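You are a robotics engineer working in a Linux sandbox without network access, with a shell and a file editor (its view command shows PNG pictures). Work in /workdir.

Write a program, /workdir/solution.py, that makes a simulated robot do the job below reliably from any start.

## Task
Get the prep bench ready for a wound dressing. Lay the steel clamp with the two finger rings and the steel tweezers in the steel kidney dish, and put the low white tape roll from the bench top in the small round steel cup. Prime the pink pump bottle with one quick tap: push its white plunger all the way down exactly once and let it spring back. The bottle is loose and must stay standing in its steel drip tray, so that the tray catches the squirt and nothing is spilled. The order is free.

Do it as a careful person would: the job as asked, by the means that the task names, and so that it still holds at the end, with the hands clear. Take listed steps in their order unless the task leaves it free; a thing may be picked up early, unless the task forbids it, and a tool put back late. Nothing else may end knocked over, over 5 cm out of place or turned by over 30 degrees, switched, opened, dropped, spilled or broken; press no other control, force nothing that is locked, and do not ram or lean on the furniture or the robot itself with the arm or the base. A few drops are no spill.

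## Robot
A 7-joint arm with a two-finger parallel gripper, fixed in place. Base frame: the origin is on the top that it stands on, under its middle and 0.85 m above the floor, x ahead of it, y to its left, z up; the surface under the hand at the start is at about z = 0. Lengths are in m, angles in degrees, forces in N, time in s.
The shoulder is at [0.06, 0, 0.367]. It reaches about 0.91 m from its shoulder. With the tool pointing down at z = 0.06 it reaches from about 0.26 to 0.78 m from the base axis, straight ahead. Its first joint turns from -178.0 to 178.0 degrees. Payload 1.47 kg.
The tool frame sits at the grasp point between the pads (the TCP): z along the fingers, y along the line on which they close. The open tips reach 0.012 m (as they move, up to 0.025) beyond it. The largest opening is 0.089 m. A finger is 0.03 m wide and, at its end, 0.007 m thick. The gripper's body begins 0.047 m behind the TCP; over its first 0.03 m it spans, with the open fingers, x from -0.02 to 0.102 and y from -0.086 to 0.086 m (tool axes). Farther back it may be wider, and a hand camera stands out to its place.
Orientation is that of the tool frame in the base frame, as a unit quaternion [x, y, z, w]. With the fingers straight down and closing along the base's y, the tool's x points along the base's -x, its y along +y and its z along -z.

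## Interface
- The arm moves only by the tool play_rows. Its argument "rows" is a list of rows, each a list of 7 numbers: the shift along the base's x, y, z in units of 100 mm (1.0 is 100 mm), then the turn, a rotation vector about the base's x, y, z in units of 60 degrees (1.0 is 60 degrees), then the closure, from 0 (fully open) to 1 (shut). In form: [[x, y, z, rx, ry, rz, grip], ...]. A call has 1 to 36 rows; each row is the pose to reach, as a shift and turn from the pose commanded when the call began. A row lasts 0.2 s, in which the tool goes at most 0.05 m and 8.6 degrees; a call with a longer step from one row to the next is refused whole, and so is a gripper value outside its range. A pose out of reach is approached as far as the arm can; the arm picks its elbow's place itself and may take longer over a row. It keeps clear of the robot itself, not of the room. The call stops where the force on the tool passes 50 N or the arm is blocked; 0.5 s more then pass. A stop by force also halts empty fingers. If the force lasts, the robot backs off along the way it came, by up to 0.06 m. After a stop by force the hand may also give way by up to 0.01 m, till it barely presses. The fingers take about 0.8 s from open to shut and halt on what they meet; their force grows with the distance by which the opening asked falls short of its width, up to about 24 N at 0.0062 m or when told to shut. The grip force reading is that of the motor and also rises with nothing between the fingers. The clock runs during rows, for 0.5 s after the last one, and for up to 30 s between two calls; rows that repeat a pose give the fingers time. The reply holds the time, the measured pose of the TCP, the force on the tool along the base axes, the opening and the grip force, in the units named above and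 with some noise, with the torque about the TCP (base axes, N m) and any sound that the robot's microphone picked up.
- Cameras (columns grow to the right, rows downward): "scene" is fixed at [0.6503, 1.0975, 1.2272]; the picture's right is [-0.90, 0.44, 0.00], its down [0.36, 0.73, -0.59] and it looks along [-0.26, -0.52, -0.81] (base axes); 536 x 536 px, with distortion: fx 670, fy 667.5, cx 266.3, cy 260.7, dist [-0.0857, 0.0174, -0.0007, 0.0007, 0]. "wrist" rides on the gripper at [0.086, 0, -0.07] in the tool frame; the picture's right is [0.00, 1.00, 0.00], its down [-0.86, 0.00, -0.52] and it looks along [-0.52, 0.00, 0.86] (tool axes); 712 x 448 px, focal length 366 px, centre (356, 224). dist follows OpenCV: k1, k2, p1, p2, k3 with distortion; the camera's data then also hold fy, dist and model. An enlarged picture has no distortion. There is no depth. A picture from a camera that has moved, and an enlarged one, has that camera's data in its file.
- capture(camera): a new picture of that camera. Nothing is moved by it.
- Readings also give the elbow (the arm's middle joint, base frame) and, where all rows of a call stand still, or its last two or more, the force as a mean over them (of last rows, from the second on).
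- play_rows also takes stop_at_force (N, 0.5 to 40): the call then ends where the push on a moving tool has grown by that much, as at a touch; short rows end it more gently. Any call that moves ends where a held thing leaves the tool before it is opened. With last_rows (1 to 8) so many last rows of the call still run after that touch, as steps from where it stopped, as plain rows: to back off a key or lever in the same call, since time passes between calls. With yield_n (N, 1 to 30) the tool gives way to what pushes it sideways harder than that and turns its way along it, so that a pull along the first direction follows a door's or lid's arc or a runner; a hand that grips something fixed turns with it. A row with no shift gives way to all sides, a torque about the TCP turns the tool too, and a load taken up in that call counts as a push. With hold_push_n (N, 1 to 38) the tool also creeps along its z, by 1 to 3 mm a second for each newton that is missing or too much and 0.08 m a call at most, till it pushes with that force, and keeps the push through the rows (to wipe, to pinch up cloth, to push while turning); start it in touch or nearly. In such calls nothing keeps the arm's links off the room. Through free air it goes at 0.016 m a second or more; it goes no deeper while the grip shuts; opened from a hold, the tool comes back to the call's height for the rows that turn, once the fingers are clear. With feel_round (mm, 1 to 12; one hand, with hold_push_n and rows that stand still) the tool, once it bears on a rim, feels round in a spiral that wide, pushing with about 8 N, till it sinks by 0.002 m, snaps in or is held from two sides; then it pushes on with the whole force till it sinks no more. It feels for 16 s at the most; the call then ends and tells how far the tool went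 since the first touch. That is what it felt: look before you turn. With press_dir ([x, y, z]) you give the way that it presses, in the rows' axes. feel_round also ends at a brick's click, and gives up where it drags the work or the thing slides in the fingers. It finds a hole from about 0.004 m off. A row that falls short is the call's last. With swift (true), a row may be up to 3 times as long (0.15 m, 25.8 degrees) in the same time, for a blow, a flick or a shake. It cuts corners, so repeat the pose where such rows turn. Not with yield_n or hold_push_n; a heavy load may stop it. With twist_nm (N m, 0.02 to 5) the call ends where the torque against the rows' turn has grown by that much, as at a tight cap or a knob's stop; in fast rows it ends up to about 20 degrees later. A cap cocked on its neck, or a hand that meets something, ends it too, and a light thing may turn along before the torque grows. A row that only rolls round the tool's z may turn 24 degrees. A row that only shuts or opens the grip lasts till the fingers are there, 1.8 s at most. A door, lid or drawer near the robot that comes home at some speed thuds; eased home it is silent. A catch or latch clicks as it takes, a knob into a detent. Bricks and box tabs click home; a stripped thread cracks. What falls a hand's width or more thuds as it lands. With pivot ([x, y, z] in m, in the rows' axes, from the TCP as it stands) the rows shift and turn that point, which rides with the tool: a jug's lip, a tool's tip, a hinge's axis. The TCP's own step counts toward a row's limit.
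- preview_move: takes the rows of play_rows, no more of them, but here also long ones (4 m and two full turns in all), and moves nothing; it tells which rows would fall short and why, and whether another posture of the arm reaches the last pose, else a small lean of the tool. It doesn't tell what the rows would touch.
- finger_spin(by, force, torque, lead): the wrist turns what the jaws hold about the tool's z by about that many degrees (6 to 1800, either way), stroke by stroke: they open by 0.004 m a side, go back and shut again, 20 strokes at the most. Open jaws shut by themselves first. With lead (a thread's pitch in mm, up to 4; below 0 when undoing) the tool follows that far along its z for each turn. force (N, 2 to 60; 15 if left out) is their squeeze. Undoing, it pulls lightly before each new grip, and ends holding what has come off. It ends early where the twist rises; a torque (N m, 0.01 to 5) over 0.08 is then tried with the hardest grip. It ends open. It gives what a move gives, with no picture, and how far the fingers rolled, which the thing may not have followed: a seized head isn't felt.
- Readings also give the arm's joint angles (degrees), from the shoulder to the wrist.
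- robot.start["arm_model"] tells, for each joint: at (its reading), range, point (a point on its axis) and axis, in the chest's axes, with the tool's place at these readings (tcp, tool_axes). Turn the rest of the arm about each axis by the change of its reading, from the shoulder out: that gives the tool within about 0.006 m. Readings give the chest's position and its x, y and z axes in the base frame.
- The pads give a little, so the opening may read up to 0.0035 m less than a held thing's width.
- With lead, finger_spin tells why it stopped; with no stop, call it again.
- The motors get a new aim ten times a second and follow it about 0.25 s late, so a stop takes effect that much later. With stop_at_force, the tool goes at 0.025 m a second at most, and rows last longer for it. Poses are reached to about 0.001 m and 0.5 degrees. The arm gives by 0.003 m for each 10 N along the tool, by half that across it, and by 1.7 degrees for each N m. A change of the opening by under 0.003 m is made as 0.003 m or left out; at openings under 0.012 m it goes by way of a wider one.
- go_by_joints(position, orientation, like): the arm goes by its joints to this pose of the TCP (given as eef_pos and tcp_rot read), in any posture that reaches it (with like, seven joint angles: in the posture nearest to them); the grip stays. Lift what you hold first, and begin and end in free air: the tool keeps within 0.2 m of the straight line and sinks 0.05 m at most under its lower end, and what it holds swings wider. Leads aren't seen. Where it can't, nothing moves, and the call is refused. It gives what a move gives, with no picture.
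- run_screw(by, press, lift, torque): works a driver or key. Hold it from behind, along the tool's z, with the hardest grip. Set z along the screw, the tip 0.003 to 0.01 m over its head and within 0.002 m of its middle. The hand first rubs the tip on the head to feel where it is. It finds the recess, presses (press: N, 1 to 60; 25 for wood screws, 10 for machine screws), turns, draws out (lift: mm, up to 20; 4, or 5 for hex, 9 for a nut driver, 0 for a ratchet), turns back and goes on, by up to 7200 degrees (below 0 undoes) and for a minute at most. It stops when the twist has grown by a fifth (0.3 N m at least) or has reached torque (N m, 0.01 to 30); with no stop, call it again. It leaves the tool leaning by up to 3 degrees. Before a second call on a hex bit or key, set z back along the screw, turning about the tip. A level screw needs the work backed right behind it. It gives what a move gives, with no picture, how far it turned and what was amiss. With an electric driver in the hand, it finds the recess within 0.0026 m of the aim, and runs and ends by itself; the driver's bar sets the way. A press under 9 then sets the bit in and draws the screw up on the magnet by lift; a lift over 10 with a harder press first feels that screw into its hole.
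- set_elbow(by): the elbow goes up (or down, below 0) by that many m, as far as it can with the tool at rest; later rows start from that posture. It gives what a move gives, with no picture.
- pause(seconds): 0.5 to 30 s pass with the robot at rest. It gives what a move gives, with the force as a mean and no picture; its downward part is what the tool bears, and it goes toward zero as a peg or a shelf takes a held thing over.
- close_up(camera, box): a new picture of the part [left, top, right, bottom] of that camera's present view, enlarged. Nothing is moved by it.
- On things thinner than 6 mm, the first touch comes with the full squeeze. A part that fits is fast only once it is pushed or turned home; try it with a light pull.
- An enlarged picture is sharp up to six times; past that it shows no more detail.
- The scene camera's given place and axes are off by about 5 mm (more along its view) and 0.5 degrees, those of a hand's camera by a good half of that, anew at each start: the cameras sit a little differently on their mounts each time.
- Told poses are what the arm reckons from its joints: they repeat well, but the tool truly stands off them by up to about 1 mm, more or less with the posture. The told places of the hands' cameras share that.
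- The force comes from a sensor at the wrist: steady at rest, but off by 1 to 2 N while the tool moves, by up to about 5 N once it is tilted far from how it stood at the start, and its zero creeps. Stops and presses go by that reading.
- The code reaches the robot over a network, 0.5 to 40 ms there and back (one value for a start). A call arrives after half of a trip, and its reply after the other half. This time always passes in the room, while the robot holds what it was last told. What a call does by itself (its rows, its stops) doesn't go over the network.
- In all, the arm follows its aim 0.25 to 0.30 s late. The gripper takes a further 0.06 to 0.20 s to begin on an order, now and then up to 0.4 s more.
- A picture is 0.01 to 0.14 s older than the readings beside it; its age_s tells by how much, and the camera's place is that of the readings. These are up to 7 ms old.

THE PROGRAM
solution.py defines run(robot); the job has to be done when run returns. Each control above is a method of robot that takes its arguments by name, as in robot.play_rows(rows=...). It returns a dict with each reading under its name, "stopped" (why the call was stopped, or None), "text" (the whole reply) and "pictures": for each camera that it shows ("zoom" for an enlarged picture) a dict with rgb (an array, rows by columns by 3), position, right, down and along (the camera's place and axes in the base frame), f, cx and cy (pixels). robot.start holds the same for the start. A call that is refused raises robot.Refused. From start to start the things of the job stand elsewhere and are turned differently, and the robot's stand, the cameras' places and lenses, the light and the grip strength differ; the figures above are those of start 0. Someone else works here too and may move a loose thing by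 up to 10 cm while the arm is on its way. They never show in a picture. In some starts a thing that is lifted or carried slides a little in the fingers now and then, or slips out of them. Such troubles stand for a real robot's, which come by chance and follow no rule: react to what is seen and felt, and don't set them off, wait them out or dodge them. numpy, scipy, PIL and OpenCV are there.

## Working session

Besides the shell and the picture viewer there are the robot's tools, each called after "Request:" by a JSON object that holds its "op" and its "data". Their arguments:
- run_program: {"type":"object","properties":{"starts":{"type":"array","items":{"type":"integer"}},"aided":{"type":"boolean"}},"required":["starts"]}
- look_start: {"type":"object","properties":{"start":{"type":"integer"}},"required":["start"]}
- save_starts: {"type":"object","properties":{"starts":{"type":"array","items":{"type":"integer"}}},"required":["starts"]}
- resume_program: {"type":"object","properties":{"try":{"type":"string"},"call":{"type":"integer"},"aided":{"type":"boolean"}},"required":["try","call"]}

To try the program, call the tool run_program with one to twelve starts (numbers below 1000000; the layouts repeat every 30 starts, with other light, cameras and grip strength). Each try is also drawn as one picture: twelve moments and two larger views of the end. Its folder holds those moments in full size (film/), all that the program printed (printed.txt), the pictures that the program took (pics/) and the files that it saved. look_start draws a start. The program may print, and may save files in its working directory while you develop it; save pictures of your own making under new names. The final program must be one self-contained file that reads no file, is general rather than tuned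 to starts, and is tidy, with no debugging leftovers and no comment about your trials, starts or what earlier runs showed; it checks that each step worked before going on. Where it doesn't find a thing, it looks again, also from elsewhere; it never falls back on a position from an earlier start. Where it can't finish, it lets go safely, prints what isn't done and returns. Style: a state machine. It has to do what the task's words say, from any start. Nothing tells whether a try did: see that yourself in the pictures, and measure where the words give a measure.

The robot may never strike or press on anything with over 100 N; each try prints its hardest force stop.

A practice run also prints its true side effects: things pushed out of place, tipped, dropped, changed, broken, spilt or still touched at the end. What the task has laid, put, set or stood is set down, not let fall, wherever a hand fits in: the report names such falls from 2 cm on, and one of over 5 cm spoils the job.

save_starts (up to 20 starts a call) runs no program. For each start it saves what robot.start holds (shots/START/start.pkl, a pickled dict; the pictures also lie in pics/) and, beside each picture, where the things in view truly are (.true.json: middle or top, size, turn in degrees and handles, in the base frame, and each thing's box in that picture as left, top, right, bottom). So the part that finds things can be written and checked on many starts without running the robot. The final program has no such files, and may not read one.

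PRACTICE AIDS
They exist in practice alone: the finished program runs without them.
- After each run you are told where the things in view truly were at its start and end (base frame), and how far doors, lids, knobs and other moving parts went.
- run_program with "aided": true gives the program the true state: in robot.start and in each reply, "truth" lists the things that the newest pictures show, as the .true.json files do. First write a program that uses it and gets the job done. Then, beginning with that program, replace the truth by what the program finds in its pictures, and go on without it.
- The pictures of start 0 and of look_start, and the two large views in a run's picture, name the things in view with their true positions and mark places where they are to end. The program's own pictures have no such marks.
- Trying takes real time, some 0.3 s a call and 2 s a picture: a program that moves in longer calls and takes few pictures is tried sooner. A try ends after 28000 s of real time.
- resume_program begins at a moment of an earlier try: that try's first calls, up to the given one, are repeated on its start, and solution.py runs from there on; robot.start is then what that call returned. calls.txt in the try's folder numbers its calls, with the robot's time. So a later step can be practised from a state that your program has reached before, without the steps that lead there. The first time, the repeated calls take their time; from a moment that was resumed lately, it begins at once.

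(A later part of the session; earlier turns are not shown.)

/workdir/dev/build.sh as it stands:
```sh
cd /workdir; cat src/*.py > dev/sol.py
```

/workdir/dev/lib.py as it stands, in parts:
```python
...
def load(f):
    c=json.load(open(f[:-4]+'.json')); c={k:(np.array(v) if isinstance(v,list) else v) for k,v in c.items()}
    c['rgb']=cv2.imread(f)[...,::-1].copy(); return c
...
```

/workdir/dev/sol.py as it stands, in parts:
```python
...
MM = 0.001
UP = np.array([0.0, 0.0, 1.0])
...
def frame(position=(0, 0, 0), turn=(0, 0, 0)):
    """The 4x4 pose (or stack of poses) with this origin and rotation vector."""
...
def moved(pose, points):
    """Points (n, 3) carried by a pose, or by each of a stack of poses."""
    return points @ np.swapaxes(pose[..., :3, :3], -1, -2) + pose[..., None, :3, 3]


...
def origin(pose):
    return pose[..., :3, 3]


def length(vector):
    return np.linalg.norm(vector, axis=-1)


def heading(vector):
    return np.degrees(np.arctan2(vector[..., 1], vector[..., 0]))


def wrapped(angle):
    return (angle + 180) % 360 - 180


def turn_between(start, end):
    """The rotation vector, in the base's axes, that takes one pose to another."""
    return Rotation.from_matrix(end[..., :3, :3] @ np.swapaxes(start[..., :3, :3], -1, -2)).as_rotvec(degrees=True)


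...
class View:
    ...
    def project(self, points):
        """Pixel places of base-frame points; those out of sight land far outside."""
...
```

View /workdir/dev/a.png

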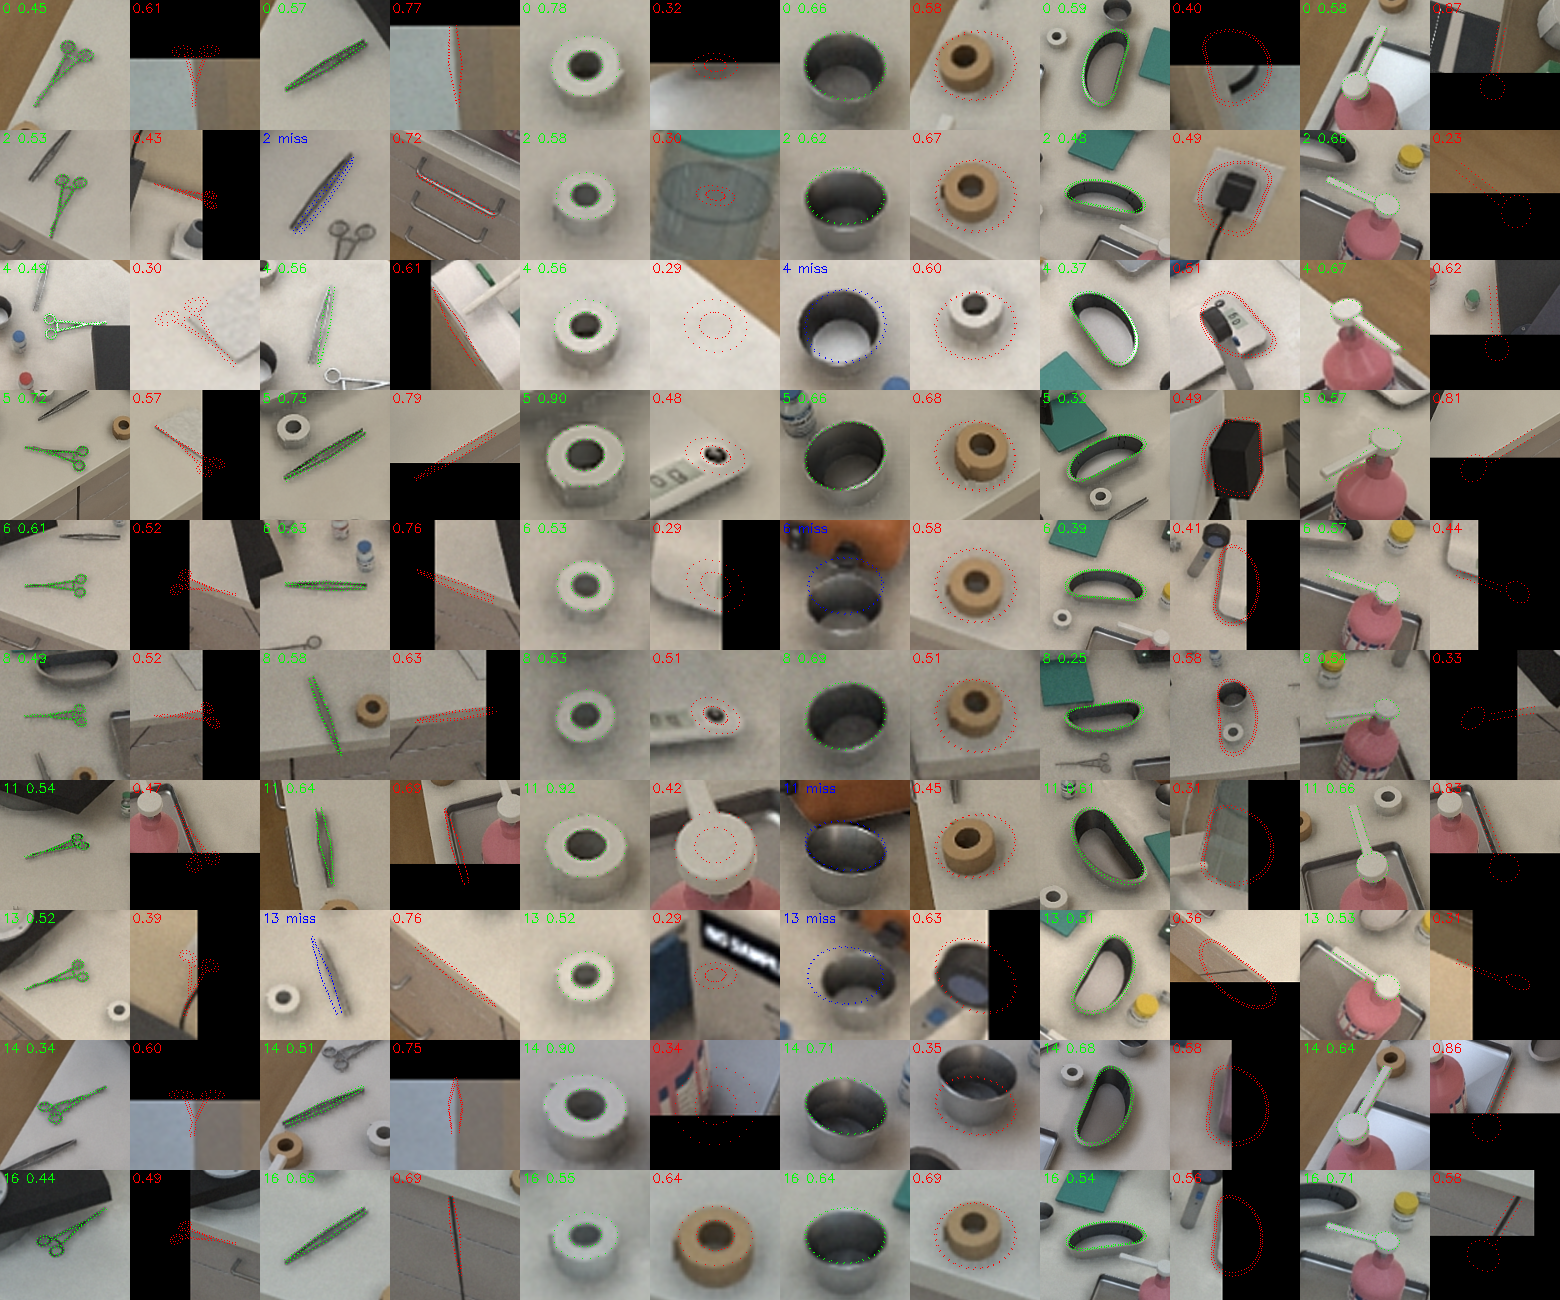

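```bash
cd /workdir; cat > src/35_stereo.py <<'E'
def standing_points(views):
    """Points on whatever stands on the bench, by a plane sweep over views from nearby places."""
    main, window = views[0], (7, 7)
    width, height = main.size // 2
    details, masks = [], []
    for view in views:
        grey = np.log(cv2.resize(view.rgb, (width, height), interpolation=cv2.INTER_AREA).mean(-1, np.float32) + 25)
        details.append(cv2.GaussianBlur(grey, (0, 0), 0.6) - cv2.GaussianBlur(grey, (0, 0), 2))
        masks.append(cv2.erode(view.usable, np.ones((15, 15)), borderValue=0)[::2, ::2])
    pixels = np.dstack(np.meshgrid(np.arange(width), np.arange(height))) * 2 + 0.5
    rays = np.dstack([(pixels - main.centre) / main.focal, np.ones((height, width))]) @ main.axes
    corners = np.array([(0, 0), (width - 1, 0), (width - 1, height - 1), (0, height - 1)])
    nearness = np.arange(0.3, 9.0, 0.08)
    power = cv2.blur(details[0] ** 2, window)
    likeness = np.ones((len(nearness), height, width), np.float32)
    for layer, near in zip(likeness, nearness):
        plane = main.position + rays[corners[:, 1], corners[:, 0]] / near
        for view, detail, mask in list(zip(views, details, masks))[1:]:
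            warp = cv2.getPerspectiveTransform(np.float32((view.project(plane) - 0.5) / 2), np.float32(corners))
            other = cv2.warpPerspective(detail, warp, (width, height))
            match = 2 * cv2.blur(other * details[0], window) / (power + cv2.blur(other ** 2, window) + 1e-5)
            np.minimum(layer, match * cv2.warpPerspective(mask, warp, (width, height)), out=layer)
    best = likeness.argmax(0)
    elsewhere = np.abs(np.arange(len(nearness))[:, None, None] - best) > 4
    sure = (likeness.max(0) > 0.8) & (likeness.max(0) - (likeness * elsewhere).max(0) > 0.2) & (masks[0] > 0)
    sure &= details[0] ** 2 > 0.8 * power
    points = main.position + rays[sure] / nearness[best[sure], None]
    points = points[points[:, 2] > 0.018]
    return points[cKDTree(points).query_ball_point(points, 0.012, return_length=True) >= 12]


E
cat > src/40_robot.py <<'E'
# ---------------------------------------------------------------- the robot

SHOULDER = np.array([0.06, 0.0, 0.367])
WRIST = np.array([[0.0, 0.0, -0.247]])         # in the tool frame, as are the next two
CAMERA = np.array([[0.086, 0.0, -0.07]])
GAZE = np.array([-0.39, 0.0, 0.92])            # a line of sight that passes the fingers
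FULL_OPENING = 0.089
FINGER_WIDTH, FINGER_THICKNESS = 0.03, 0.007
PLATE_LOW, PLATE_HIGH = np.array([-0.14, -0.122, 0.072]), np.array([0.131, 0.215, 0.102])
COLUMNS = [((0.0, 0.0), 0.105, 0.075), ((0.06, 0.0), 0.06, 0.43), ((-0.11, 0.172), 0.035, 1.5)]  # place, radius, top


def tip_reach(opening):
    """How far the fingertips stand out beyond the TCP; they swing forward as they shut."""
    return np.interp(opening, (0, 0.022, 0.036, 0.049, 0.067, 0.089), (24.6, 25.3, 24.5, 22.9, 19.4, 12.2)) * MM


def tip_corners(opening):
    side = opening / 2 + FINGER_THICKNESS
    return np.array([(x * FINGER_WIDTH / 2, y * side, tip_reach(opening)) for x in (-1, 1) for y in (-1, 1)])


def finger_balls(opening):
    """Balls (x, y, z, radius) in the tool frame that fill the fingers and their links."""
    finger = [(x, 3.5, -4, 4) for x in (-11.5, 0, 11.5)] + [(x, 7, z, 8) for x in (-8, 8) for z in (-16, -28, -40)]
    finger = np.array(finger + [(0, 14, -52, 15), (0, 38, -67, 14)]) * MM + (0, opening / 2, tip_reach(opening), 0)
    return np.vstack([finger, finger * (1, -1, 1, 1)])


BODY_BALLS = np.array([(0, -30, -70, 27), (0, 0, -70, 27), (0, 30, -70, 27), (0, -20, -105, 35), (0, 20, -105, 35),
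                       (0, 0, -140, 48), (0, 0, -185, 50), (0, 0, -245, 55), (-45, 0, -102, 26),
                       (91, 0, -85, 21), (60, 0, -110, 12)]) * MM


def hand_turn(yaw, pitch=0.0, roll=0.0):
    """The tool pointing down with its camera towards `yaw`; pitch swings the fingers to the camera's side."""
    yaw, pitch, roll = np.broadcast_arrays(yaw, pitch, roll)
    lean = np.stack([roll, -pitch, np.zeros_like(roll)], -1)
    return frame(turn=np.multiply.outer(yaw, UP)) @ frame(turn=lean) @ frame(turn=(180, 0, 0))


def hand_angles(pose):
    """The yaw, pitch and roll for hand_turn, with the yaw in the turn that the last joint can make."""
    fingers = pose[:3, 2]
    axis = np.cross(-UP, fingers)
    lean = axis / max(length(axis), 1e-9) * np.degrees(np.arctan2(length(axis), -fingers[2]))
    outward = heading(moved(pose, WRIST)[0] - SHOULDER)
    yaw = outward + wrapped(heading((frame(turn=-lean) @ pose)[:3, 0]) - outward)
    roll, pitch, _ = moved(frame(turn=-yaw * UP), lean[None])[0]
    return np.array([yaw, -pitch, roll])


def stand_distance(points):
    """The distance from each point to the robot's plate, foot, trunk and mast."""
    distance = length(np.maximum(0, np.maximum(PLATE_LOW - points, points - PLATE_HIGH)))
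    for place, radius, top in COLUMNS:
        beside = np.maximum(0, length(points[..., :2] - place) - radius)
        distance = np.minimum(distance, np.hypot(beside, np.maximum(0, points[..., 2] - top)))
    return distance


class Kinematics:
    """Postures with the elbow up, from the arm model that the robot gives."""

    def __init__(self, start):
        model, chest = start["arm_model"], np.array(start["chest position"])
        self.zero, self.limits = np.array(model["at"]), np.array(model["range"])
        self.points, self.axes = np.array(model["point"]) + chest, np.array(model["axis"])
        self.tool = frame(model["tcp"] + chest)
        self.tool[:3, :3] = np.array(model["tool_axes"]).T

    def forward(self, angles):
        link, points, axes = frame(np.zeros((len(angles), 3))), [], []
        for point, axis, turn in zip(self.points, self.axes, (angles - self.zero).T):
            points.append(moved(link, point[None])[:, 0])
            axes.append(link[:, :3, :3] @ axis)
            link = link @ frame(point, np.outer(turn, axis)) @ frame(-point)
        return link @ self.tool, np.stack(points, 1), np.stack(axes, 1)

    def solve(self, poses):
        """Joint angles and joint places for a stack of poses, and which of them are reached."""
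        outward = heading(moved(poses, WRIST)[:, 0] - SHOULDER)
        angles = np.tile([0.0, 10, 0, 120, 0, 50, 0], (len(poses), 1))
        angles[:, 0], angles[:, 6] = outward, wrapped(outward - heading(poses[:, :3, 0]))
        willing = np.array([1, 1, 0.15, 1, 0.7, 1, 1])
        for _ in range(16):
            tool, points, axes = self.forward(angles)
            error = np.hstack([origin(poses) - origin(tool), 0.3 * np.radians(turn_between(tool, poses))])
            rates = np.concatenate([np.cross(axes, origin(tool)[:, None] - points), 0.3 * axes], 2) * willing[:, None]
            pull = np.linalg.solve(np.swapaxes(rates, 1, 2) @ rates + 1e-4 * np.eye(6), error[..., None])
            step = np.degrees(rates @ pull)[..., 0] * willing
            angles += step / np.maximum(1, np.abs(step).max(1, keepdims=True) / 20)
        angles[:, 6] = wrapped(angles[:, 6])
        within = np.all((angles > self.limits[:, 0] + 4) & (angles < self.limits[:, 1] - 4), axis=1)
        return angles, points, within & (length(error) < 1 * MM) & (angles[:, 3] > 38)


E
sh dev/build.sh; cat > solution.py <<'E'
import sys; sys.path.insert(0,'/workdir/dev')
from sol import *
import pickle
def run(robot):
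    K=Kinematics(robot.start); rng=np.random.default_rng(0)
    home=frame((0.36,0.2,0.15))@hand_turn(34.)
    q,_,ok=K.solve(home[None])
    s=robot.go_by_joints(position=list(map(float,origin(home))),orientation=list(map(float,Rotation.from_matrix(home[:3,:3]).as_quat())),like=list(map(float,q[0])))
    print(q,ok,s['joint angles'])
    N=6000
    P=frame(np.column_stack([rng.uniform(0.05,0.28,N),rng.uniform(-0.1,0.3,N),rng.uniform(0.025,0.1,N)]))@hand_turn(rng.uniform(-180,180,N),rng.uniform(-40,55,N))
    q,pts,ok=K.solve(P)
    B=np.vstack([finger_balls(0.036),BODY_BALLS])
    ch=(stand_distance(moved(P,B[:,:3]))-B[:,3]).min(1)
    A=pts[:,5,None]+(pts[:,3]-pts[:,5])[:,None]*np.linspace(0,0.6,4)[:,None]
    ca=stand_distance(A).min(1)-0.055
    sel=np.flatnonzero(ok&(ch>-0.008)&(ca>-0.03)&((ch<0.03)|(ca<0.05)))[:350]
    log=[]
    for i in sel:
        a0,a1=hand_angles(home),hand_angles(P[i]); t=np.linspace(0,1,9)[1:,None]
        pre=origin(P[i])-0.06*P[i][:3,2]
        mid=pre+0.15*np.append((pre-SHOULDER)[:2]/length((pre-SHOULDER)[:2]),0.3)
        W=list(frame(origin(home)+t*(mid-origin(home)))@hand_turn(*(a0+t*(a1-a0)).T))+[frame(pre)@hand_turn(*a1),P[i]]
        W=np.array(W)
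        rows=np.column_stack([(origin(W)-origin(home))*10,turn_between(home,W)/60,np.full(len(W),0.6)]).tolist()
        try: txt=robot.preview_move(rows=rows)['text']
        except robot.Refused as e: txt='REF '+str(e)
        log.append((P[i],q[i],ch[i],ca[i],txt))
    pickle.dump(log,open('log.pkl','wb'))
E
python3 - <<'E'
import sys; sys.path.insert(0,'/workdir/dev')
from sol import *
import pickle,time
np.set_printoptions(precision=1,suppress=True)
for s in (0,13):
    st=pickle.load(open(f'/workdir/shots/{s}/start.pkl','rb')); K=Kinematics(st)
    P=np.array([frame((0.3,0.35,0.25))@hand_turn(20.),frame((0.6319, 0.5749, 0.296))@hand_turn(45.,42.),frame((0.26,0,0.06))@hand_turn(0.),frame((0.77,0,0.06))@hand_turn(0.),frame((0.283,0.339,0.3))@hand_turn(100.,40.,5.)])
    print(*K.solve(P)[::2]); print(hand_angles(P[-1]))
t=time.time();K.solve(np.repeat(P,200,0));print(time.time()-t)
E
```

```text
[[ 55.6  -2.7   0.  133.6  -0.   49.1  35.6]
 [ 45.2  47.6  -0.   71.3  -0.3  19.1   0.4]
 [  0.    4.7  -0.  180.3   0.   -5.   -0. ]
 [  0.   73.2   0.   45.2   0.   61.6  -0. ]
 [ 42.2 -19.4   0.1 149.5  55.3  45.5 -96.5]] [ True  True False  True  True]
[100.  40.   5.]
[[ 55.6  -2.7  -0.  133.6  -0.   49.1  35.6]
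 [ 45.2  47.6  -0.   71.3  -0.3  19.2   0.4]
 [ -0.    4.8  -0.  180.3   0.   -5.   -0.1]
 [ -0.   73.2  -0.   45.2  -0.   61.6  -0. ]
 [ 42.2 -19.5   0.1 149.5  55.3  45.5 -96.6]] [ True  True False  True  True]
[100.  40.   5.]
0.06790852546691895
```

Request:
{"op": "run_program", "data": {"starts": [9], "aided": true}}

```text
start 9: the program ran to its end; ended at 15 s after 351 calls; force stops 0; side effects: none; picture: runs/008_start9/film.png
truly, at the start (base frame, m): artery clamp middle [0.175, 0.105, 0.003], turned 40.0 degrees; steel kidney dish middle [0.389, 0.602, 0.019], turned 69.0 degrees; dressing forceps middle [0.137, 0.255, 0.004], turned -157.0 degrees; white surgical tape middle [0.343, 0.427, 0.013], turned -67.0 degrees; steel gallipot middle [0.301, 0.318, 0.021], turned 142.0 degrees; skin antiseptic pump head middle [0.623, 0.566, 0.188], slid to -0.0 (shut 0.0, open 0.018)
truly, at the end (base frame, m): artery clamp middle [0.175, 0.105, 0.003], turned 40.0 degrees; steel kidney dish middle [0.389, 0.602, 0.019], turned 69.0 degrees; dressing forceps middle [0.137, 0.255, 0.004], turned -157.0 degrees; white surgical tape middle [0.343, 0.427, 0.013], turned -67.0 degrees; steel gallipot middle [0.301, 0.318, 0.021], turned 142.0 degrees; skin antiseptic pump head middle [0.623, 0.566, 0.188], slid to -0.0 (shut 0.0, open 0.018); beige surgical tape middle [0.523, 0.368, 0.013], turned -45.0 degrees; one percent lidocaine vial middle [0.134, 0.361, 0.03], turned 55.0 degrees; two percent lidocaine vial middle [0.049, 0.347, 0.03], turned 35.0 degrees; cefazolin vial middle [0.007, 0.262, 0.029], turned 45.0 degrees; top drug drawer middle [0.092, 0.174, -0.147], slid to 0.0 (shut 0.0, open 0.4)
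truly, parts that move: skin antiseptic pump head slides from 0 (shut) to 18 (open) mm: -0 at the start, -0 to -0 on the way, -0 at the end; top drug drawer slides from 0 (shut) to 400 (open) mm: 0 at the start, 0 to 0 on the way, 0 at the end
[[ 3.36512162e+01 -3.30217881e-02 -6.30512522e-04  1.51381597e+02
   3.32680799e-04  2.86645579e+01 -3.54621615e-01]] [ True] [40.9, -0.1, -7.2, 151.4, -0.4, 28.7, 0.4]
```

```bash
cd /workdir && ls -R src dev | head -50 && cat src/10_head.py src/20_shapes.py
```

```text
dev:
__pycache__
a.png
b.png
build.sh
ev1.py
ev2.py
lib.py
m0.png
m12.png
m18.png
m6.png
mont.py
sol.py
summ.py
t1.py
t2.py

dev/__pycache__:
lib.cpython-313.pyc
sol.cpython-313.pyc

src:
10_head.py
20_shapes.py
30_vision.py
35_stereo.py
40_robot.py
"""Get a prep bench ready for a wound dressing.

The clamp and the tweezers are laid in the kidney dish, the white tape roll is
put in the steel cup, and the pump bottle is primed with one tap.  Things are
found by their outlines, first in the scene camera and then in the hand
camera.  Whatever else stands about is measured by stereo from the hand camera
and avoided.  The class Job at the end of the file is the state machine.

Lengths are in metres and angles in degrees unless a name says otherwise.
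"""
import itertools
from dataclasses import dataclass, field, replace
from enum import Enum, auto

import cv2
import numpy as np
from scipy import fft, ndimage
from scipy.spatial import ConvexHull, cKDTree
from scipy.spatial.transform import Rotation

MM = 0.001
UP = np.array([0.0, 0.0, 1.0])


# ---------------------------------------------------------------- geometry

def frame(position=(0, 0, 0), turn=(0, 0, 0)):
    """The 4x4 pose (or stack of poses) with this origin and rotation vector."""
    position, turn = np.broadcast_arrays(np.asarray(position, float), np.asarray(turn, float))
    pose = np.zeros(position.shape[:-1] + (4, 4))
    rotation = Rotation.from_rotvec(turn.reshape(-1, 3).copy(), degrees=True)
    pose[..., :3, :3] = rotation.as_matrix().reshape(position.shape + (3,))
    pose[..., :3, 3] = position
    pose[..., 3, 3] = 1
    return pose


def moved(pose, points):
    """Points (n, 3) carried by a pose, or by each of a stack of poses."""
    return points @ np.swapaxes(pose[..., :3, :3], -1, -2) + pose[..., None, :3, 3]


def raised(pose, height):
    return frame(np.multiply.outer(height, UP)) @ pose


def origin(pose):
    return pose[..., :3, 3]


def length(vector):
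    return np.linalg.norm(vector, axis=-1)


def heading(vector):
    return np.degrees(np.arctan2(vector[..., 1], vector[..., 0]))


def wrapped(angle):
    return (angle + 180) % 360 - 180


def turn_between(start, end):
    """The rotation vector, in the base's axes, that takes one pose to another."""
    return Rotation.from_matrix(end[..., :3, :3] @ np.swapaxes(start[..., :3, :3], -1, -2)).as_rotvec(degrees=True)


def circle(radius, z, x=0.0, y=0.0):
    angle = np.linspace(0, 2 * np.pi, 49)
    return np.column_stack([x + radius * np.cos(angle), y + radius * np.sin(angle), np.full(49, z)])


def line(corners, z):
    return np.array([(x, y, z) for x, y in corners], float)


def sampled(curve_mm, step_mm=2.0):
    """Evenly spaced points along a curve given in mm, and its direction at each."""
    along = np.concatenate([[0], np.cumsum(length(np.diff(curve_mm, axis=0)))])
    stops = np.linspace(0, along[-1], int(np.ceil(along[-1] / step_mm)) + 1)
    knots = np.column_stack([np.interp(stops, along, axis) for axis in curve_mm.T]) * MM
    return (knots[1:] + knots[:-1]) / 2, np.diff(knots, axis=0)


# ---------------------------------------------------------------- the things

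class Shape:
    """What a kind of thing looks like, as curves in mm in its own frame.

    edges:  outlines that may be lighter or darker than their background
    rims:   anticlockwise outlines that are darker inside than outside
    plain:  curves along which only an even, pale, colourless surface is seen
    pink:   curves along which the picture is pink
    level:  the height of the main outline
    period: the turn after which it looks the same again, 0 if it is round
    """

    def __init__(self, name, level, period, good, plain, edges=(), rims=(), pink=(), body=()):
        self.name, self.level, self.period, self.good = name, level * MM, period, good
        curves = [sampled(curve) for curve in (*edges, *rims)]
        self.points = np.vstack([points for points, _ in curves])
        self.tangents = np.vstack([tangents for _, tangents in curves])
        self.is_rim = np.concatenate([np.full(len(c[0]), i >= len(edges)) for i, c in enumerate(curves)])
        self.plain = self._dots(plain)
        self.pink = self._dots(pink)
        self.body = self._dots([*edges, *rims, *body])
        self.radius = length(np.vstack([self.points, self.plain])[:, :2]).max()

    @staticmethod
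    def _dots(curves):
        return np.vstack([np.empty((0, 3))] + [sampled(curve, 4.0)[0] for curve in curves])


def both_sides(*curves):
    return [curve * (1, side, 1) for curve in curves for side in (1, -1)]


def kidney(half, z):
    """A closed outline from its right half."""
    return line(half + [(-x, y) for x, y in half[-2::-1]], z)


DISH_RIM = kidney([(0, -41.5), (20, -40), (40, -36.5), (60, -29.5), (76, -19.5), (88, -7), (94, 5), (95.5, 15),
                   (92.5, 25), (86, 32.5), (75, 38.5), (58, 41), (0, 40.5)], 38)
DISH_LIP = kidney([(0, -45.5), (22, -44), (44, -40), (64, -33), (82, -22), (95, -8), (101.5, 5), (103, 16),
                   (100, 27), (93, 35.5), (80, 42), (62, 44.5), (0, 44)], 37)
DISH_FLOOR = DISH_RIM * (0.87, 0.85, 0.1)

CLAMP = Shape(
    "clamp", level=4, period=360, good=0.4,
    edges=both_sides(circle(12.6, 3, -55.5, 17.3), circle(7.5, 3, -55.5, 17.3),
                     line([(-44, 13.5), (27, 1.5), (51, 3.3)], 4), line([(-38, 9.3), (16, 0.3)], 4),
                     line([(51, 1.8), (67, 1.8)], 4), line([(-42, 0), (-42, 8)], 4),
                     line([(-38.5, 0), (-38.5, 8)], 4)),
    plain=both_sides(line([(-77, 0), (-77, 24), (-62, 39), (-44, 36), (-28, 21), (27, 12), (72, 12), (77, 0)], 2)))
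TWEEZERS = Shape(
    "tweezers", level=5, period=360, good=0.4,
    edges=both_sides(line([(-70, 1), (3, 7.2), (70, 3.7)], 8), line([(-70, 1), (3, 7.2), (70, 3.7)], 1)),
    plain=both_sides(line([(-79, 0), (-79, 11), (3, 19), (79, 14), (79, 0)], 3),
                     line([(-78, 2), (-96, 2)], 3), line([(78, 3), (96, 3)], 3)))
TAPE = Shape(
    "white tape roll", level=25, period=0, good=0.5,
    edges=[circle(23.6, 24.5)], rims=[circle(12, 25)] * 2, plain=[circle(18, 25)], body=[circle(24, 0)])
CUP = Shape(
    "steel cup", level=43, period=0, good=0.5,
    edges=[circle(35.3, 43)], rims=[circle(34, 43)], plain=[circle(50, 30)], body=[circle(31, 20)])
DISH = Shape(
    "kidney dish", level=38, period=360, good=0.5,
    edges=[DISH_LIP], rims=[DISH_RIM], plain=[DISH_LIP * (1.15, 1.35, 0.7)], body=[(DISH_RIM + DISH_FLOOR) / 2])
PUMP = Shape(
    "pump bottle", level=196, period=360, good=0.4,
    edges=[circle(18.5, 196), *both_sides(line([(22, 5.5), (100, 5.5)], 190))],
    plain=[circle(9, 198)], pink=[circle(33, 120)],
    body=[circle(43, z) for z in range(10, 140, 15)])


@dataclass
class Sighting:
    """A thing as found in a picture: the pose of its foot, and how well it matched."""
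    pose: np.ndarray
    score: float
```

```bash
cd /workdir && cat src/30_vision.py src/35_stereo.py src/40_robot.py
```

```text
# ---------------------------------------------------------------- pictures

class View:
    """A picture with its camera.  `usable` is zero where the hand is in the way."""

    def __init__(self, picture):
        self.rgb = np.ascontiguousarray(picture["rgb"], dtype=np.uint8)
        self.position = np.asarray(picture["position"], float)
        self.axes = np.array([picture["right"], picture["down"], picture["along"]], float)
        self.focal = np.array([picture["f"], picture.get("fy", picture["f"])])
        self.centre = np.array([picture["cx"], picture["cy"]]) - 0.5
        self.distortion = picture.get("dist")
        self.size = np.array(self.rgb.shape[1::-1])
        self.usable = np.ones(self.rgb.shape[:2], np.uint8)

    def project(self, points):
        """Pixel places of base-frame points; those out of sight land far outside."""
        local = (np.asarray(points) - self.position) @ self.axes.T
        x, y = np.moveaxis(local[..., :2] / np.maximum(local[..., 2:], 1e-3), -1, 0)
        if self.distortion is not None:
            k1, k2, p1, p2, k3 = self.distortion
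            r2 = np.minimum(x * x + y * y, 1.2)
            bend = 1 + r2 * (k1 + r2 * (k2 + r2 * k3))
            x, y = (x * bend + 2 * p1 * x * y + p2 * (r2 + 2 * x * x),
                    y * bend + 2 * p2 * x * y + p1 * (r2 + 2 * y * y))
        return np.clip(np.stack([x, y], -1) * self.focal + self.centre, -1e4, 1e4)

    def shows(self, points):
        pixels = self.project(points)
        return np.all((pixels >= 0) & (pixels < self.size), axis=-1)

    def grain(self, point):
        """The width that one pixel covers at this point."""
        return max((point - self.position) @ self.axes[2], 0.05) / self.focal[0]

    def onto(self, points, level):
        """Where the lines of sight through the points cross a level, as x + iy."""
        rays = points - self.position
        flat = self.position + rays * ((level - self.position[2]) / rays[..., 2:])
        return flat[..., 0] + 1j * flat[..., 1]


class TopView:
    """A square of a picture redrawn from straight above, as maps of its edges and colours."""

    def __init__(self, view, centre, reach, cell):
        self.view, self.level, self.cell = view, centre[2], cell
        self.corner = complex(centre[0] - reach, centre[1] - reach)
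        steps = np.arange(int(2 * reach / cell) + 1) * cell
        x, y = np.meshgrid(self.corner.real + steps, self.corner.imag + steps)
        pixels = view.project(np.stack([x, y, np.full_like(x, self.level)], -1)).astype(np.float32)
        smooth = cv2.GaussianBlur(view.rgb.astype(np.float32), (0, 0), max(0.5, 0.5 * cell / view.grain(centre)))
        rgb = cv2.remap(smooth, pixels, None, cv2.INTER_LINEAR, borderMode=cv2.BORDER_REPLICATE)
        self.seen = cv2.remap(view.usable, pixels, None, cv2.INTER_NEAREST).astype(np.float32)

        shade = cv2.GaussianBlur(np.log(rgb.mean(-1) + 25), (0, 0), 0.7)
        slope = (cv2.Scharr(shade, -1, 1, 0) + 1j * cv2.Scharr(shade, -1, 0, 1)) / 32
        self.uphill = slope / np.hypot(np.abs(slope), FAINT_EDGE) * self.seen
        energy = cv2.GaussianBlur(np.abs(slope) ** 2, (0, 0), 0.8)
        self.across = ndimage.gaussian_filter(slope ** 2, 0.8) / (energy + FAINT_EDGE ** 2) * self.seen

        brightest = rgb.max(-1) + 1
        coloured = np.clip((1 - rgb.min(-1) / brightest - 0.3) / 0.1, 0, 1)
        dark = np.clip((80 - brightest) / 30, 0, 1)
        busy = energy / (energy + (3 * FAINT_EDGE) ** 2)
        self.not_plain = np.maximum.reduce([coloured, dark, busy]) * self.seen
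        red, green, blue = np.moveaxis(rgb, -1, 0)
        self.not_pink = ~((red > 1.35 * green) & (blue > 0.85 * green) & (red > 1.2 * blue)) * self.seen

    def cells(self, points):
        return (self.view.onto(points, self.level) - self.corner) / self.cell

    @staticmethod
    def read(layer, cells):
        return ndimage.map_coordinates(layer, [cells.imag, cells.real], order=1)

    def outline(self, shape, poses):
        """The shape's outline in cells, and its outward normals, as complex numbers."""
        cells = self.cells(moved(poses, shape.points))
        onward = self.cells(moved(poses, shape.points + shape.tangents)) - cells
        return cells, -1j * onward / np.abs(onward)

    def score(self, shape, poses):
        """How well the shape fits at each pose: 1 at best, about 0 by chance."""
        cells, normals = self.outline(shape, poses)
        rim = shape.is_rim
        agreement = ((self.read(self.across, cells[:, ~rim]) * normals[:, ~rim].conj() ** 2).real.sum(-1)
                     + (self.read(self.uphill, cells[:, rim]) * normals[:, rim].conj()).real.sum(-1))
        score = agreement / np.maximum(self.read(self.seen, cells).sum(-1), MIN_SEEN * len(rim))
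        for layer, points in ((self.not_plain, shape.plain), (self.not_pink, shape.pink)):
            if len(points):
                cells = self.cells(moved(poses, points))
                score -= self.read(layer, cells).sum(-1) / (self.read(self.seen, cells).sum(-1) + 1)
        return score

    def sweep(self, shape, foot, radius, count):
        """The best few poses of the shape within a radius, over all places and turns."""
        side = len(self.seen)
        size = [fft.next_fast_len(side)] * 2
        middle = (complex(*foot[:2]) - self.corner) / self.cell
        layers = (self.across, self.uphill, -self.not_plain, -self.not_pink)
        spectra = [fft.fft2(layer.astype(np.complex64), size) for layer in layers]
        best, best_turn = np.full((side, side), -np.inf), np.zeros((side, side))
        for turn in np.arange(0, max(shape.period, 1), 4.0):
            pose = frame(foot, turn * UP)
            cells, normals = self.outline(shape, pose)
            rim = shape.is_rim
            stamps = ((cells[~rim], normals[~rim] ** 2 / len(rim)), (cells[rim], normals[rim] / len(rim)),
                      (self.cells(moved(pose, shape.plain)), 1 / len(shape.plain)),
                      (self.cells(moved(pose, shape.pink)), 1 / max(len(shape.pink), 1)))
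            product = 0
            for spectrum, (places, weights) in zip(spectra, stamps):
                if len(places):
                    stamp = np.zeros(size, np.complex64)
                    places = np.round(places - middle)
                    np.add.at(stamp, (places.imag.astype(int) % size[0], places.real.astype(int) % size[0]), weights)
                    product = product + spectrum * fft.fft2(stamp).conj()
            score = fft.ifft2(product).real[:side, :side]
            best_turn[score > best] = turn
            best = np.maximum(best, score)
        rows, columns = np.nonzero((best == ndimage.maximum_filter(best, 9)) & (best > 0.1))
        places = self.corner + (columns + 1j * rows) * self.cell
        near = np.flatnonzero(np.abs(places - complex(*foot[:2])) < radius)
        return [frame((places[i].real, places[i].imag, foot[2]), best_turn[rows[i], columns[i]] * UP)
                for i in sorted(near, key=lambda i: -best[rows[i], columns[i]])[:count]]


FAINT_EDGE = 0.008  # change of log brightness per cell that barely counts as an edge
MIN_SEEN = 0.6      # share of an outline that has to be in view for a full score


def refine(view, shape, pose):
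    """Slide and turn a rough pose until the outline fits best."""
    centre = origin(pose) + shape.level * UP
    finest = max(0.5 * MM, 0.7 * view.grain(centre))
    turns = (0, -1, 1) if shape.period else (0,)
    nudges = np.array(list(itertools.product((0, -1, 1), (0, -1, 1), turns)), float)
    for cell in sorted({max(1.2 * MM, finest), finest}, reverse=True):
        top = TopView(view, centre, span(view, shape, origin(pose)) + 0.01, cell)
        step = 2 * cell
        for _ in range(24):
            trials = pose @ frame(nudges * (step, step, 0), nudges * UP * np.degrees(step / shape.radius))
            scores = top.score(shape, trials)
            pose = trials[scores.argmax()]
            if scores.argmax() == 0:
                step /= 2
                if step < cell / 5:
                    break
    return Sighting(pose, scores.max())


def span(view, shape, foot):
    """How far from its middle the shape's picture can reach in a top view."""
    lower = foot + np.vstack([shape.plain, shape.pink])
    return max(shape.radius, np.abs(view.onto(lower, foot[2] + shape.level) - complex(*foot[:2])).max())


def find(view, shape, foot, radius, count=3):
    """Sightings of a shape standing within a radius of `foot` and at its height, best first."""
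    centre = foot + shape.level * UP
    top = TopView(view, centre, radius + span(view, shape, foot), max(1.5 * MM, 0.7 * view.grain(centre)))
    sightings = [refine(view, shape, pose) for pose in top.sweep(shape, foot, radius, count)]
    return sorted(sightings, key=lambda sighting: -sighting.score)


def find_anywhere(view, shape):
    """Sightings of a shape on all of the bench that the view shows, best first."""
    sightings = []
    for x, y in itertools.product(np.arange(-0.05, 1.0, 0.3), np.arange(-0.9, 1.0, 0.3)):
        foot = np.array([x, y, 0.0])
        if view.shows(foot + circle(0.15, shape.level)).any():
            sightings += find(view, shape, foot, 0.22, count=2)
    return distinct(sightings)


def distinct(sightings):
    """The sightings, best first, without repeats of the same place."""
    kept = []
    for sighting in sorted(sightings, key=lambda sighting: -sighting.score):
        if all(length(origin(sighting.pose) - origin(other.pose)) > 0.03 for other in kept):
            kept.append(sighting)
    return kept


def standing_points(views):
    """Points on whatever stands on the bench, by a plane sweep over views from nearby places."""
    main, window = views[0], (7, 7)
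    width, height = main.size // 2
    details, masks = [], []
    for view in views:
        grey = np.log(cv2.resize(view.rgb, (width, height), interpolation=cv2.INTER_AREA).mean(-1, np.float32) + 25)
        details.append(cv2.GaussianBlur(grey, (0, 0), 0.6) - cv2.GaussianBlur(grey, (0, 0), 2))
        masks.append(cv2.erode(view.usable, np.ones((15, 15)), borderValue=0)[::2, ::2])
    pixels = np.dstack(np.meshgrid(np.arange(width), np.arange(height))) * 2 + 0.5
    rays = np.dstack([(pixels - main.centre) / main.focal, np.ones((height, width))]) @ main.axes
    corners = np.array([(0, 0), (width - 1, 0), (width - 1, height - 1), (0, height - 1)])
    nearness = np.arange(0.3, 9.0, 0.08)
    power = cv2.blur(details[0] ** 2, window)
    likeness = np.ones((len(nearness), height, width), np.float32)
    for layer, near in zip(likeness, nearness):
        plane = main.position + rays[corners[:, 1], corners[:, 0]] / near
        for view, detail, mask in list(zip(views, details, masks))[1:]:
            warp = cv2.getPerspectiveTransform(np.float32((view.project(plane) - 0.5) / 2), np.float32(corners))
            other = cv2.warpPerspective(detail, warp, (width, height))
            match = 2 * cv2.blur(other * details[0], window) / (power + cv2.blur(other ** 2, window) + 1e-5)
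            np.minimum(layer, match * cv2.warpPerspective(mask, warp, (width, height)), out=layer)
    best = likeness.argmax(0)
    elsewhere = np.abs(np.arange(len(nearness))[:, None, None] - best) > 4
    sure = (likeness.max(0) > 0.8) & (likeness.max(0) - (likeness * elsewhere).max(0) > 0.2) & (masks[0] > 0)
    sure &= details[0] ** 2 > 0.8 * power
    points = main.position + rays[sure] / nearness[best[sure], None]
    points = points[points[:, 2] > 0.018]
    return points[cKDTree(points).query_ball_point(points, 0.012, return_length=True) >= 12]


# ---------------------------------------------------------------- the robot

SHOULDER = np.array([0.06, 0.0, 0.367])
WRIST = np.array([[0.0, 0.0, -0.247]])         # in the tool frame, as are the next two
CAMERA = np.array([[0.086, 0.0, -0.07]])
GAZE = np.array([-0.39, 0.0, 0.92])            # a line of sight that passes the fingers
FULL_OPENING = 0.089
FINGER_WIDTH, FINGER_THICKNESS = 0.03, 0.007
PLATE_LOW, PLATE_HIGH = np.array([-0.14, -0.122, 0.072]), np.array([0.131, 0.215, 0.102])
COLUMNS = [((0.0, 0.0), 0.105, 0.075), ((0.06, 0.0), 0.06, 0.43), ((-0.11, 0.172), 0.035, 1.5)]  # place, radius, top


def tip_reach(opening):
    """How far the fingertips stand out beyond the TCP; they swing forward as they shut."""
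    return np.interp(opening, (0, 0.022, 0.036, 0.049, 0.067, 0.089), (24.6, 25.3, 24.5, 22.9, 19.4, 12.2)) * MM


def tip_corners(opening):
    side = opening / 2 + FINGER_THICKNESS
    return np.array([(x * FINGER_WIDTH / 2, y * side, tip_reach(opening)) for x in (-1, 1) for y in (-1, 1)])


def finger_balls(opening):
    """Balls (x, y, z, radius) in the tool frame that fill the fingers and their links."""
    finger = [(x, 3.5, -4, 4) for x in (-11.5, 0, 11.5)] + [(x, 7, z, 8) for x in (-8, 8) for z in (-16, -28, -40)]
    finger = np.array(finger + [(0, 14, -52, 15), (0, 38, -67, 14)]) * MM + (0, opening / 2, tip_reach(opening), 0)
    return np.vstack([finger, finger * (1, -1, 1, 1)])


BODY_BALLS = np.array([(0, -30, -70, 27), (0, 0, -70, 27), (0, 30, -70, 27), (0, -20, -105, 35), (0, 20, -105, 35),
                       (0, 0, -140, 48), (0, 0, -185, 50), (0, 0, -245, 55), (-45, 0, -102, 26),
                       (91, 0, -85, 21), (60, 0, -110, 12)]) * MM


def hand_turn(yaw, pitch=0.0, roll=0.0):
    """The tool pointing down with its camera towards `yaw`; pitch swings the fingers to the camera's side."""
    yaw, pitch, roll = np.broadcast_arrays(yaw, pitch, roll)
    lean = np.stack([roll, -pitch, np.zeros_like(roll)], -1)
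    return frame(turn=np.multiply.outer(yaw, UP)) @ frame(turn=lean) @ frame(turn=(180, 0, 0))


def hand_angles(pose):
    """The yaw, pitch and roll for hand_turn, with the yaw in the turn that the last joint can make."""
    fingers = pose[:3, 2]
    axis = np.cross(-UP, fingers)
    lean = axis / max(length(axis), 1e-9) * np.degrees(np.arctan2(length(axis), -fingers[2]))
    outward = heading(moved(pose, WRIST)[0] - SHOULDER)
    yaw = outward + wrapped(heading((frame(turn=-lean) @ pose)[:3, 0]) - outward)
    roll, pitch, _ = moved(frame(turn=-yaw * UP), lean[None])[0]
    return np.array([yaw, -pitch, roll])


def stand_distance(points):
    """The distance from each point to the robot's plate, foot, trunk and mast."""
    distance = length(np.maximum(0, np.maximum(PLATE_LOW - points, points - PLATE_HIGH)))
    for place, radius, top in COLUMNS:
        beside = np.maximum(0, length(points[..., :2] - place) - radius)
        distance = np.minimum(distance, np.hypot(beside, np.maximum(0, points[..., 2] - top)))
    return distance


class Kinematics:
    """Postures with the elbow up, from the arm model that the robot gives."""

    def __init__(self, start):
        model, chest = start["arm_model"], np.array(start["chest position"])
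        self.zero, self.limits = np.array(model["at"]), np.array(model["range"])
        self.points, self.axes = np.array(model["point"]) + chest, np.array(model["axis"])
        self.tool = frame(model["tcp"] + chest)
        self.tool[:3, :3] = np.array(model["tool_axes"]).T

    def forward(self, angles):
        link, points, axes = frame(np.zeros((len(angles), 3))), [], []
        for point, axis, turn in zip(self.points, self.axes, (angles - self.zero).T):
            points.append(moved(link, point[None])[:, 0])
            axes.append(link[:, :3, :3] @ axis)
            link = link @ frame(point, np.outer(turn, axis)) @ frame(-point)
        return link @ self.tool, np.stack(points, 1), np.stack(axes, 1)

    def solve(self, poses):
        """Joint angles and joint places for a stack of poses, and which of them are reached."""
        outward = heading(moved(poses, WRIST)[:, 0] - SHOULDER)
        angles = np.tile([0.0, 10, 0, 120, 0, 50, 0], (len(poses), 1))
        angles[:, 0], angles[:, 6] = outward, wrapped(outward - heading(poses[:, :3, 0]))
        willing = np.array([1, 1, 0.15, 1, 0.7, 1, 1])
        for _ in range(16):
            tool, points, axes = self.forward(angles)
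            error = np.hstack([origin(poses) - origin(tool), 0.3 * np.radians(turn_between(tool, poses))])
            rates = np.concatenate([np.cross(axes, origin(tool)[:, None] - points), 0.3 * axes], 2) * willing[:, None]
            pull = np.linalg.solve(np.swapaxes(rates, 1, 2) @ rates + 1e-4 * np.eye(6), error[..., None])
            step = np.degrees(rates @ pull)[..., 0] * willing
            angles += step / np.maximum(1, np.abs(step).max(1, keepdims=True) / 20)
        angles[:, 6] = wrapped(angles[:, 6])
        within = np.all((angles > self.limits[:, 0] + 4) & (angles < self.limits[:, 1] - 4), axis=1)
        return angles, points, within & (length(error) < 1 * MM) & (angles[:, 3] > 38)
```

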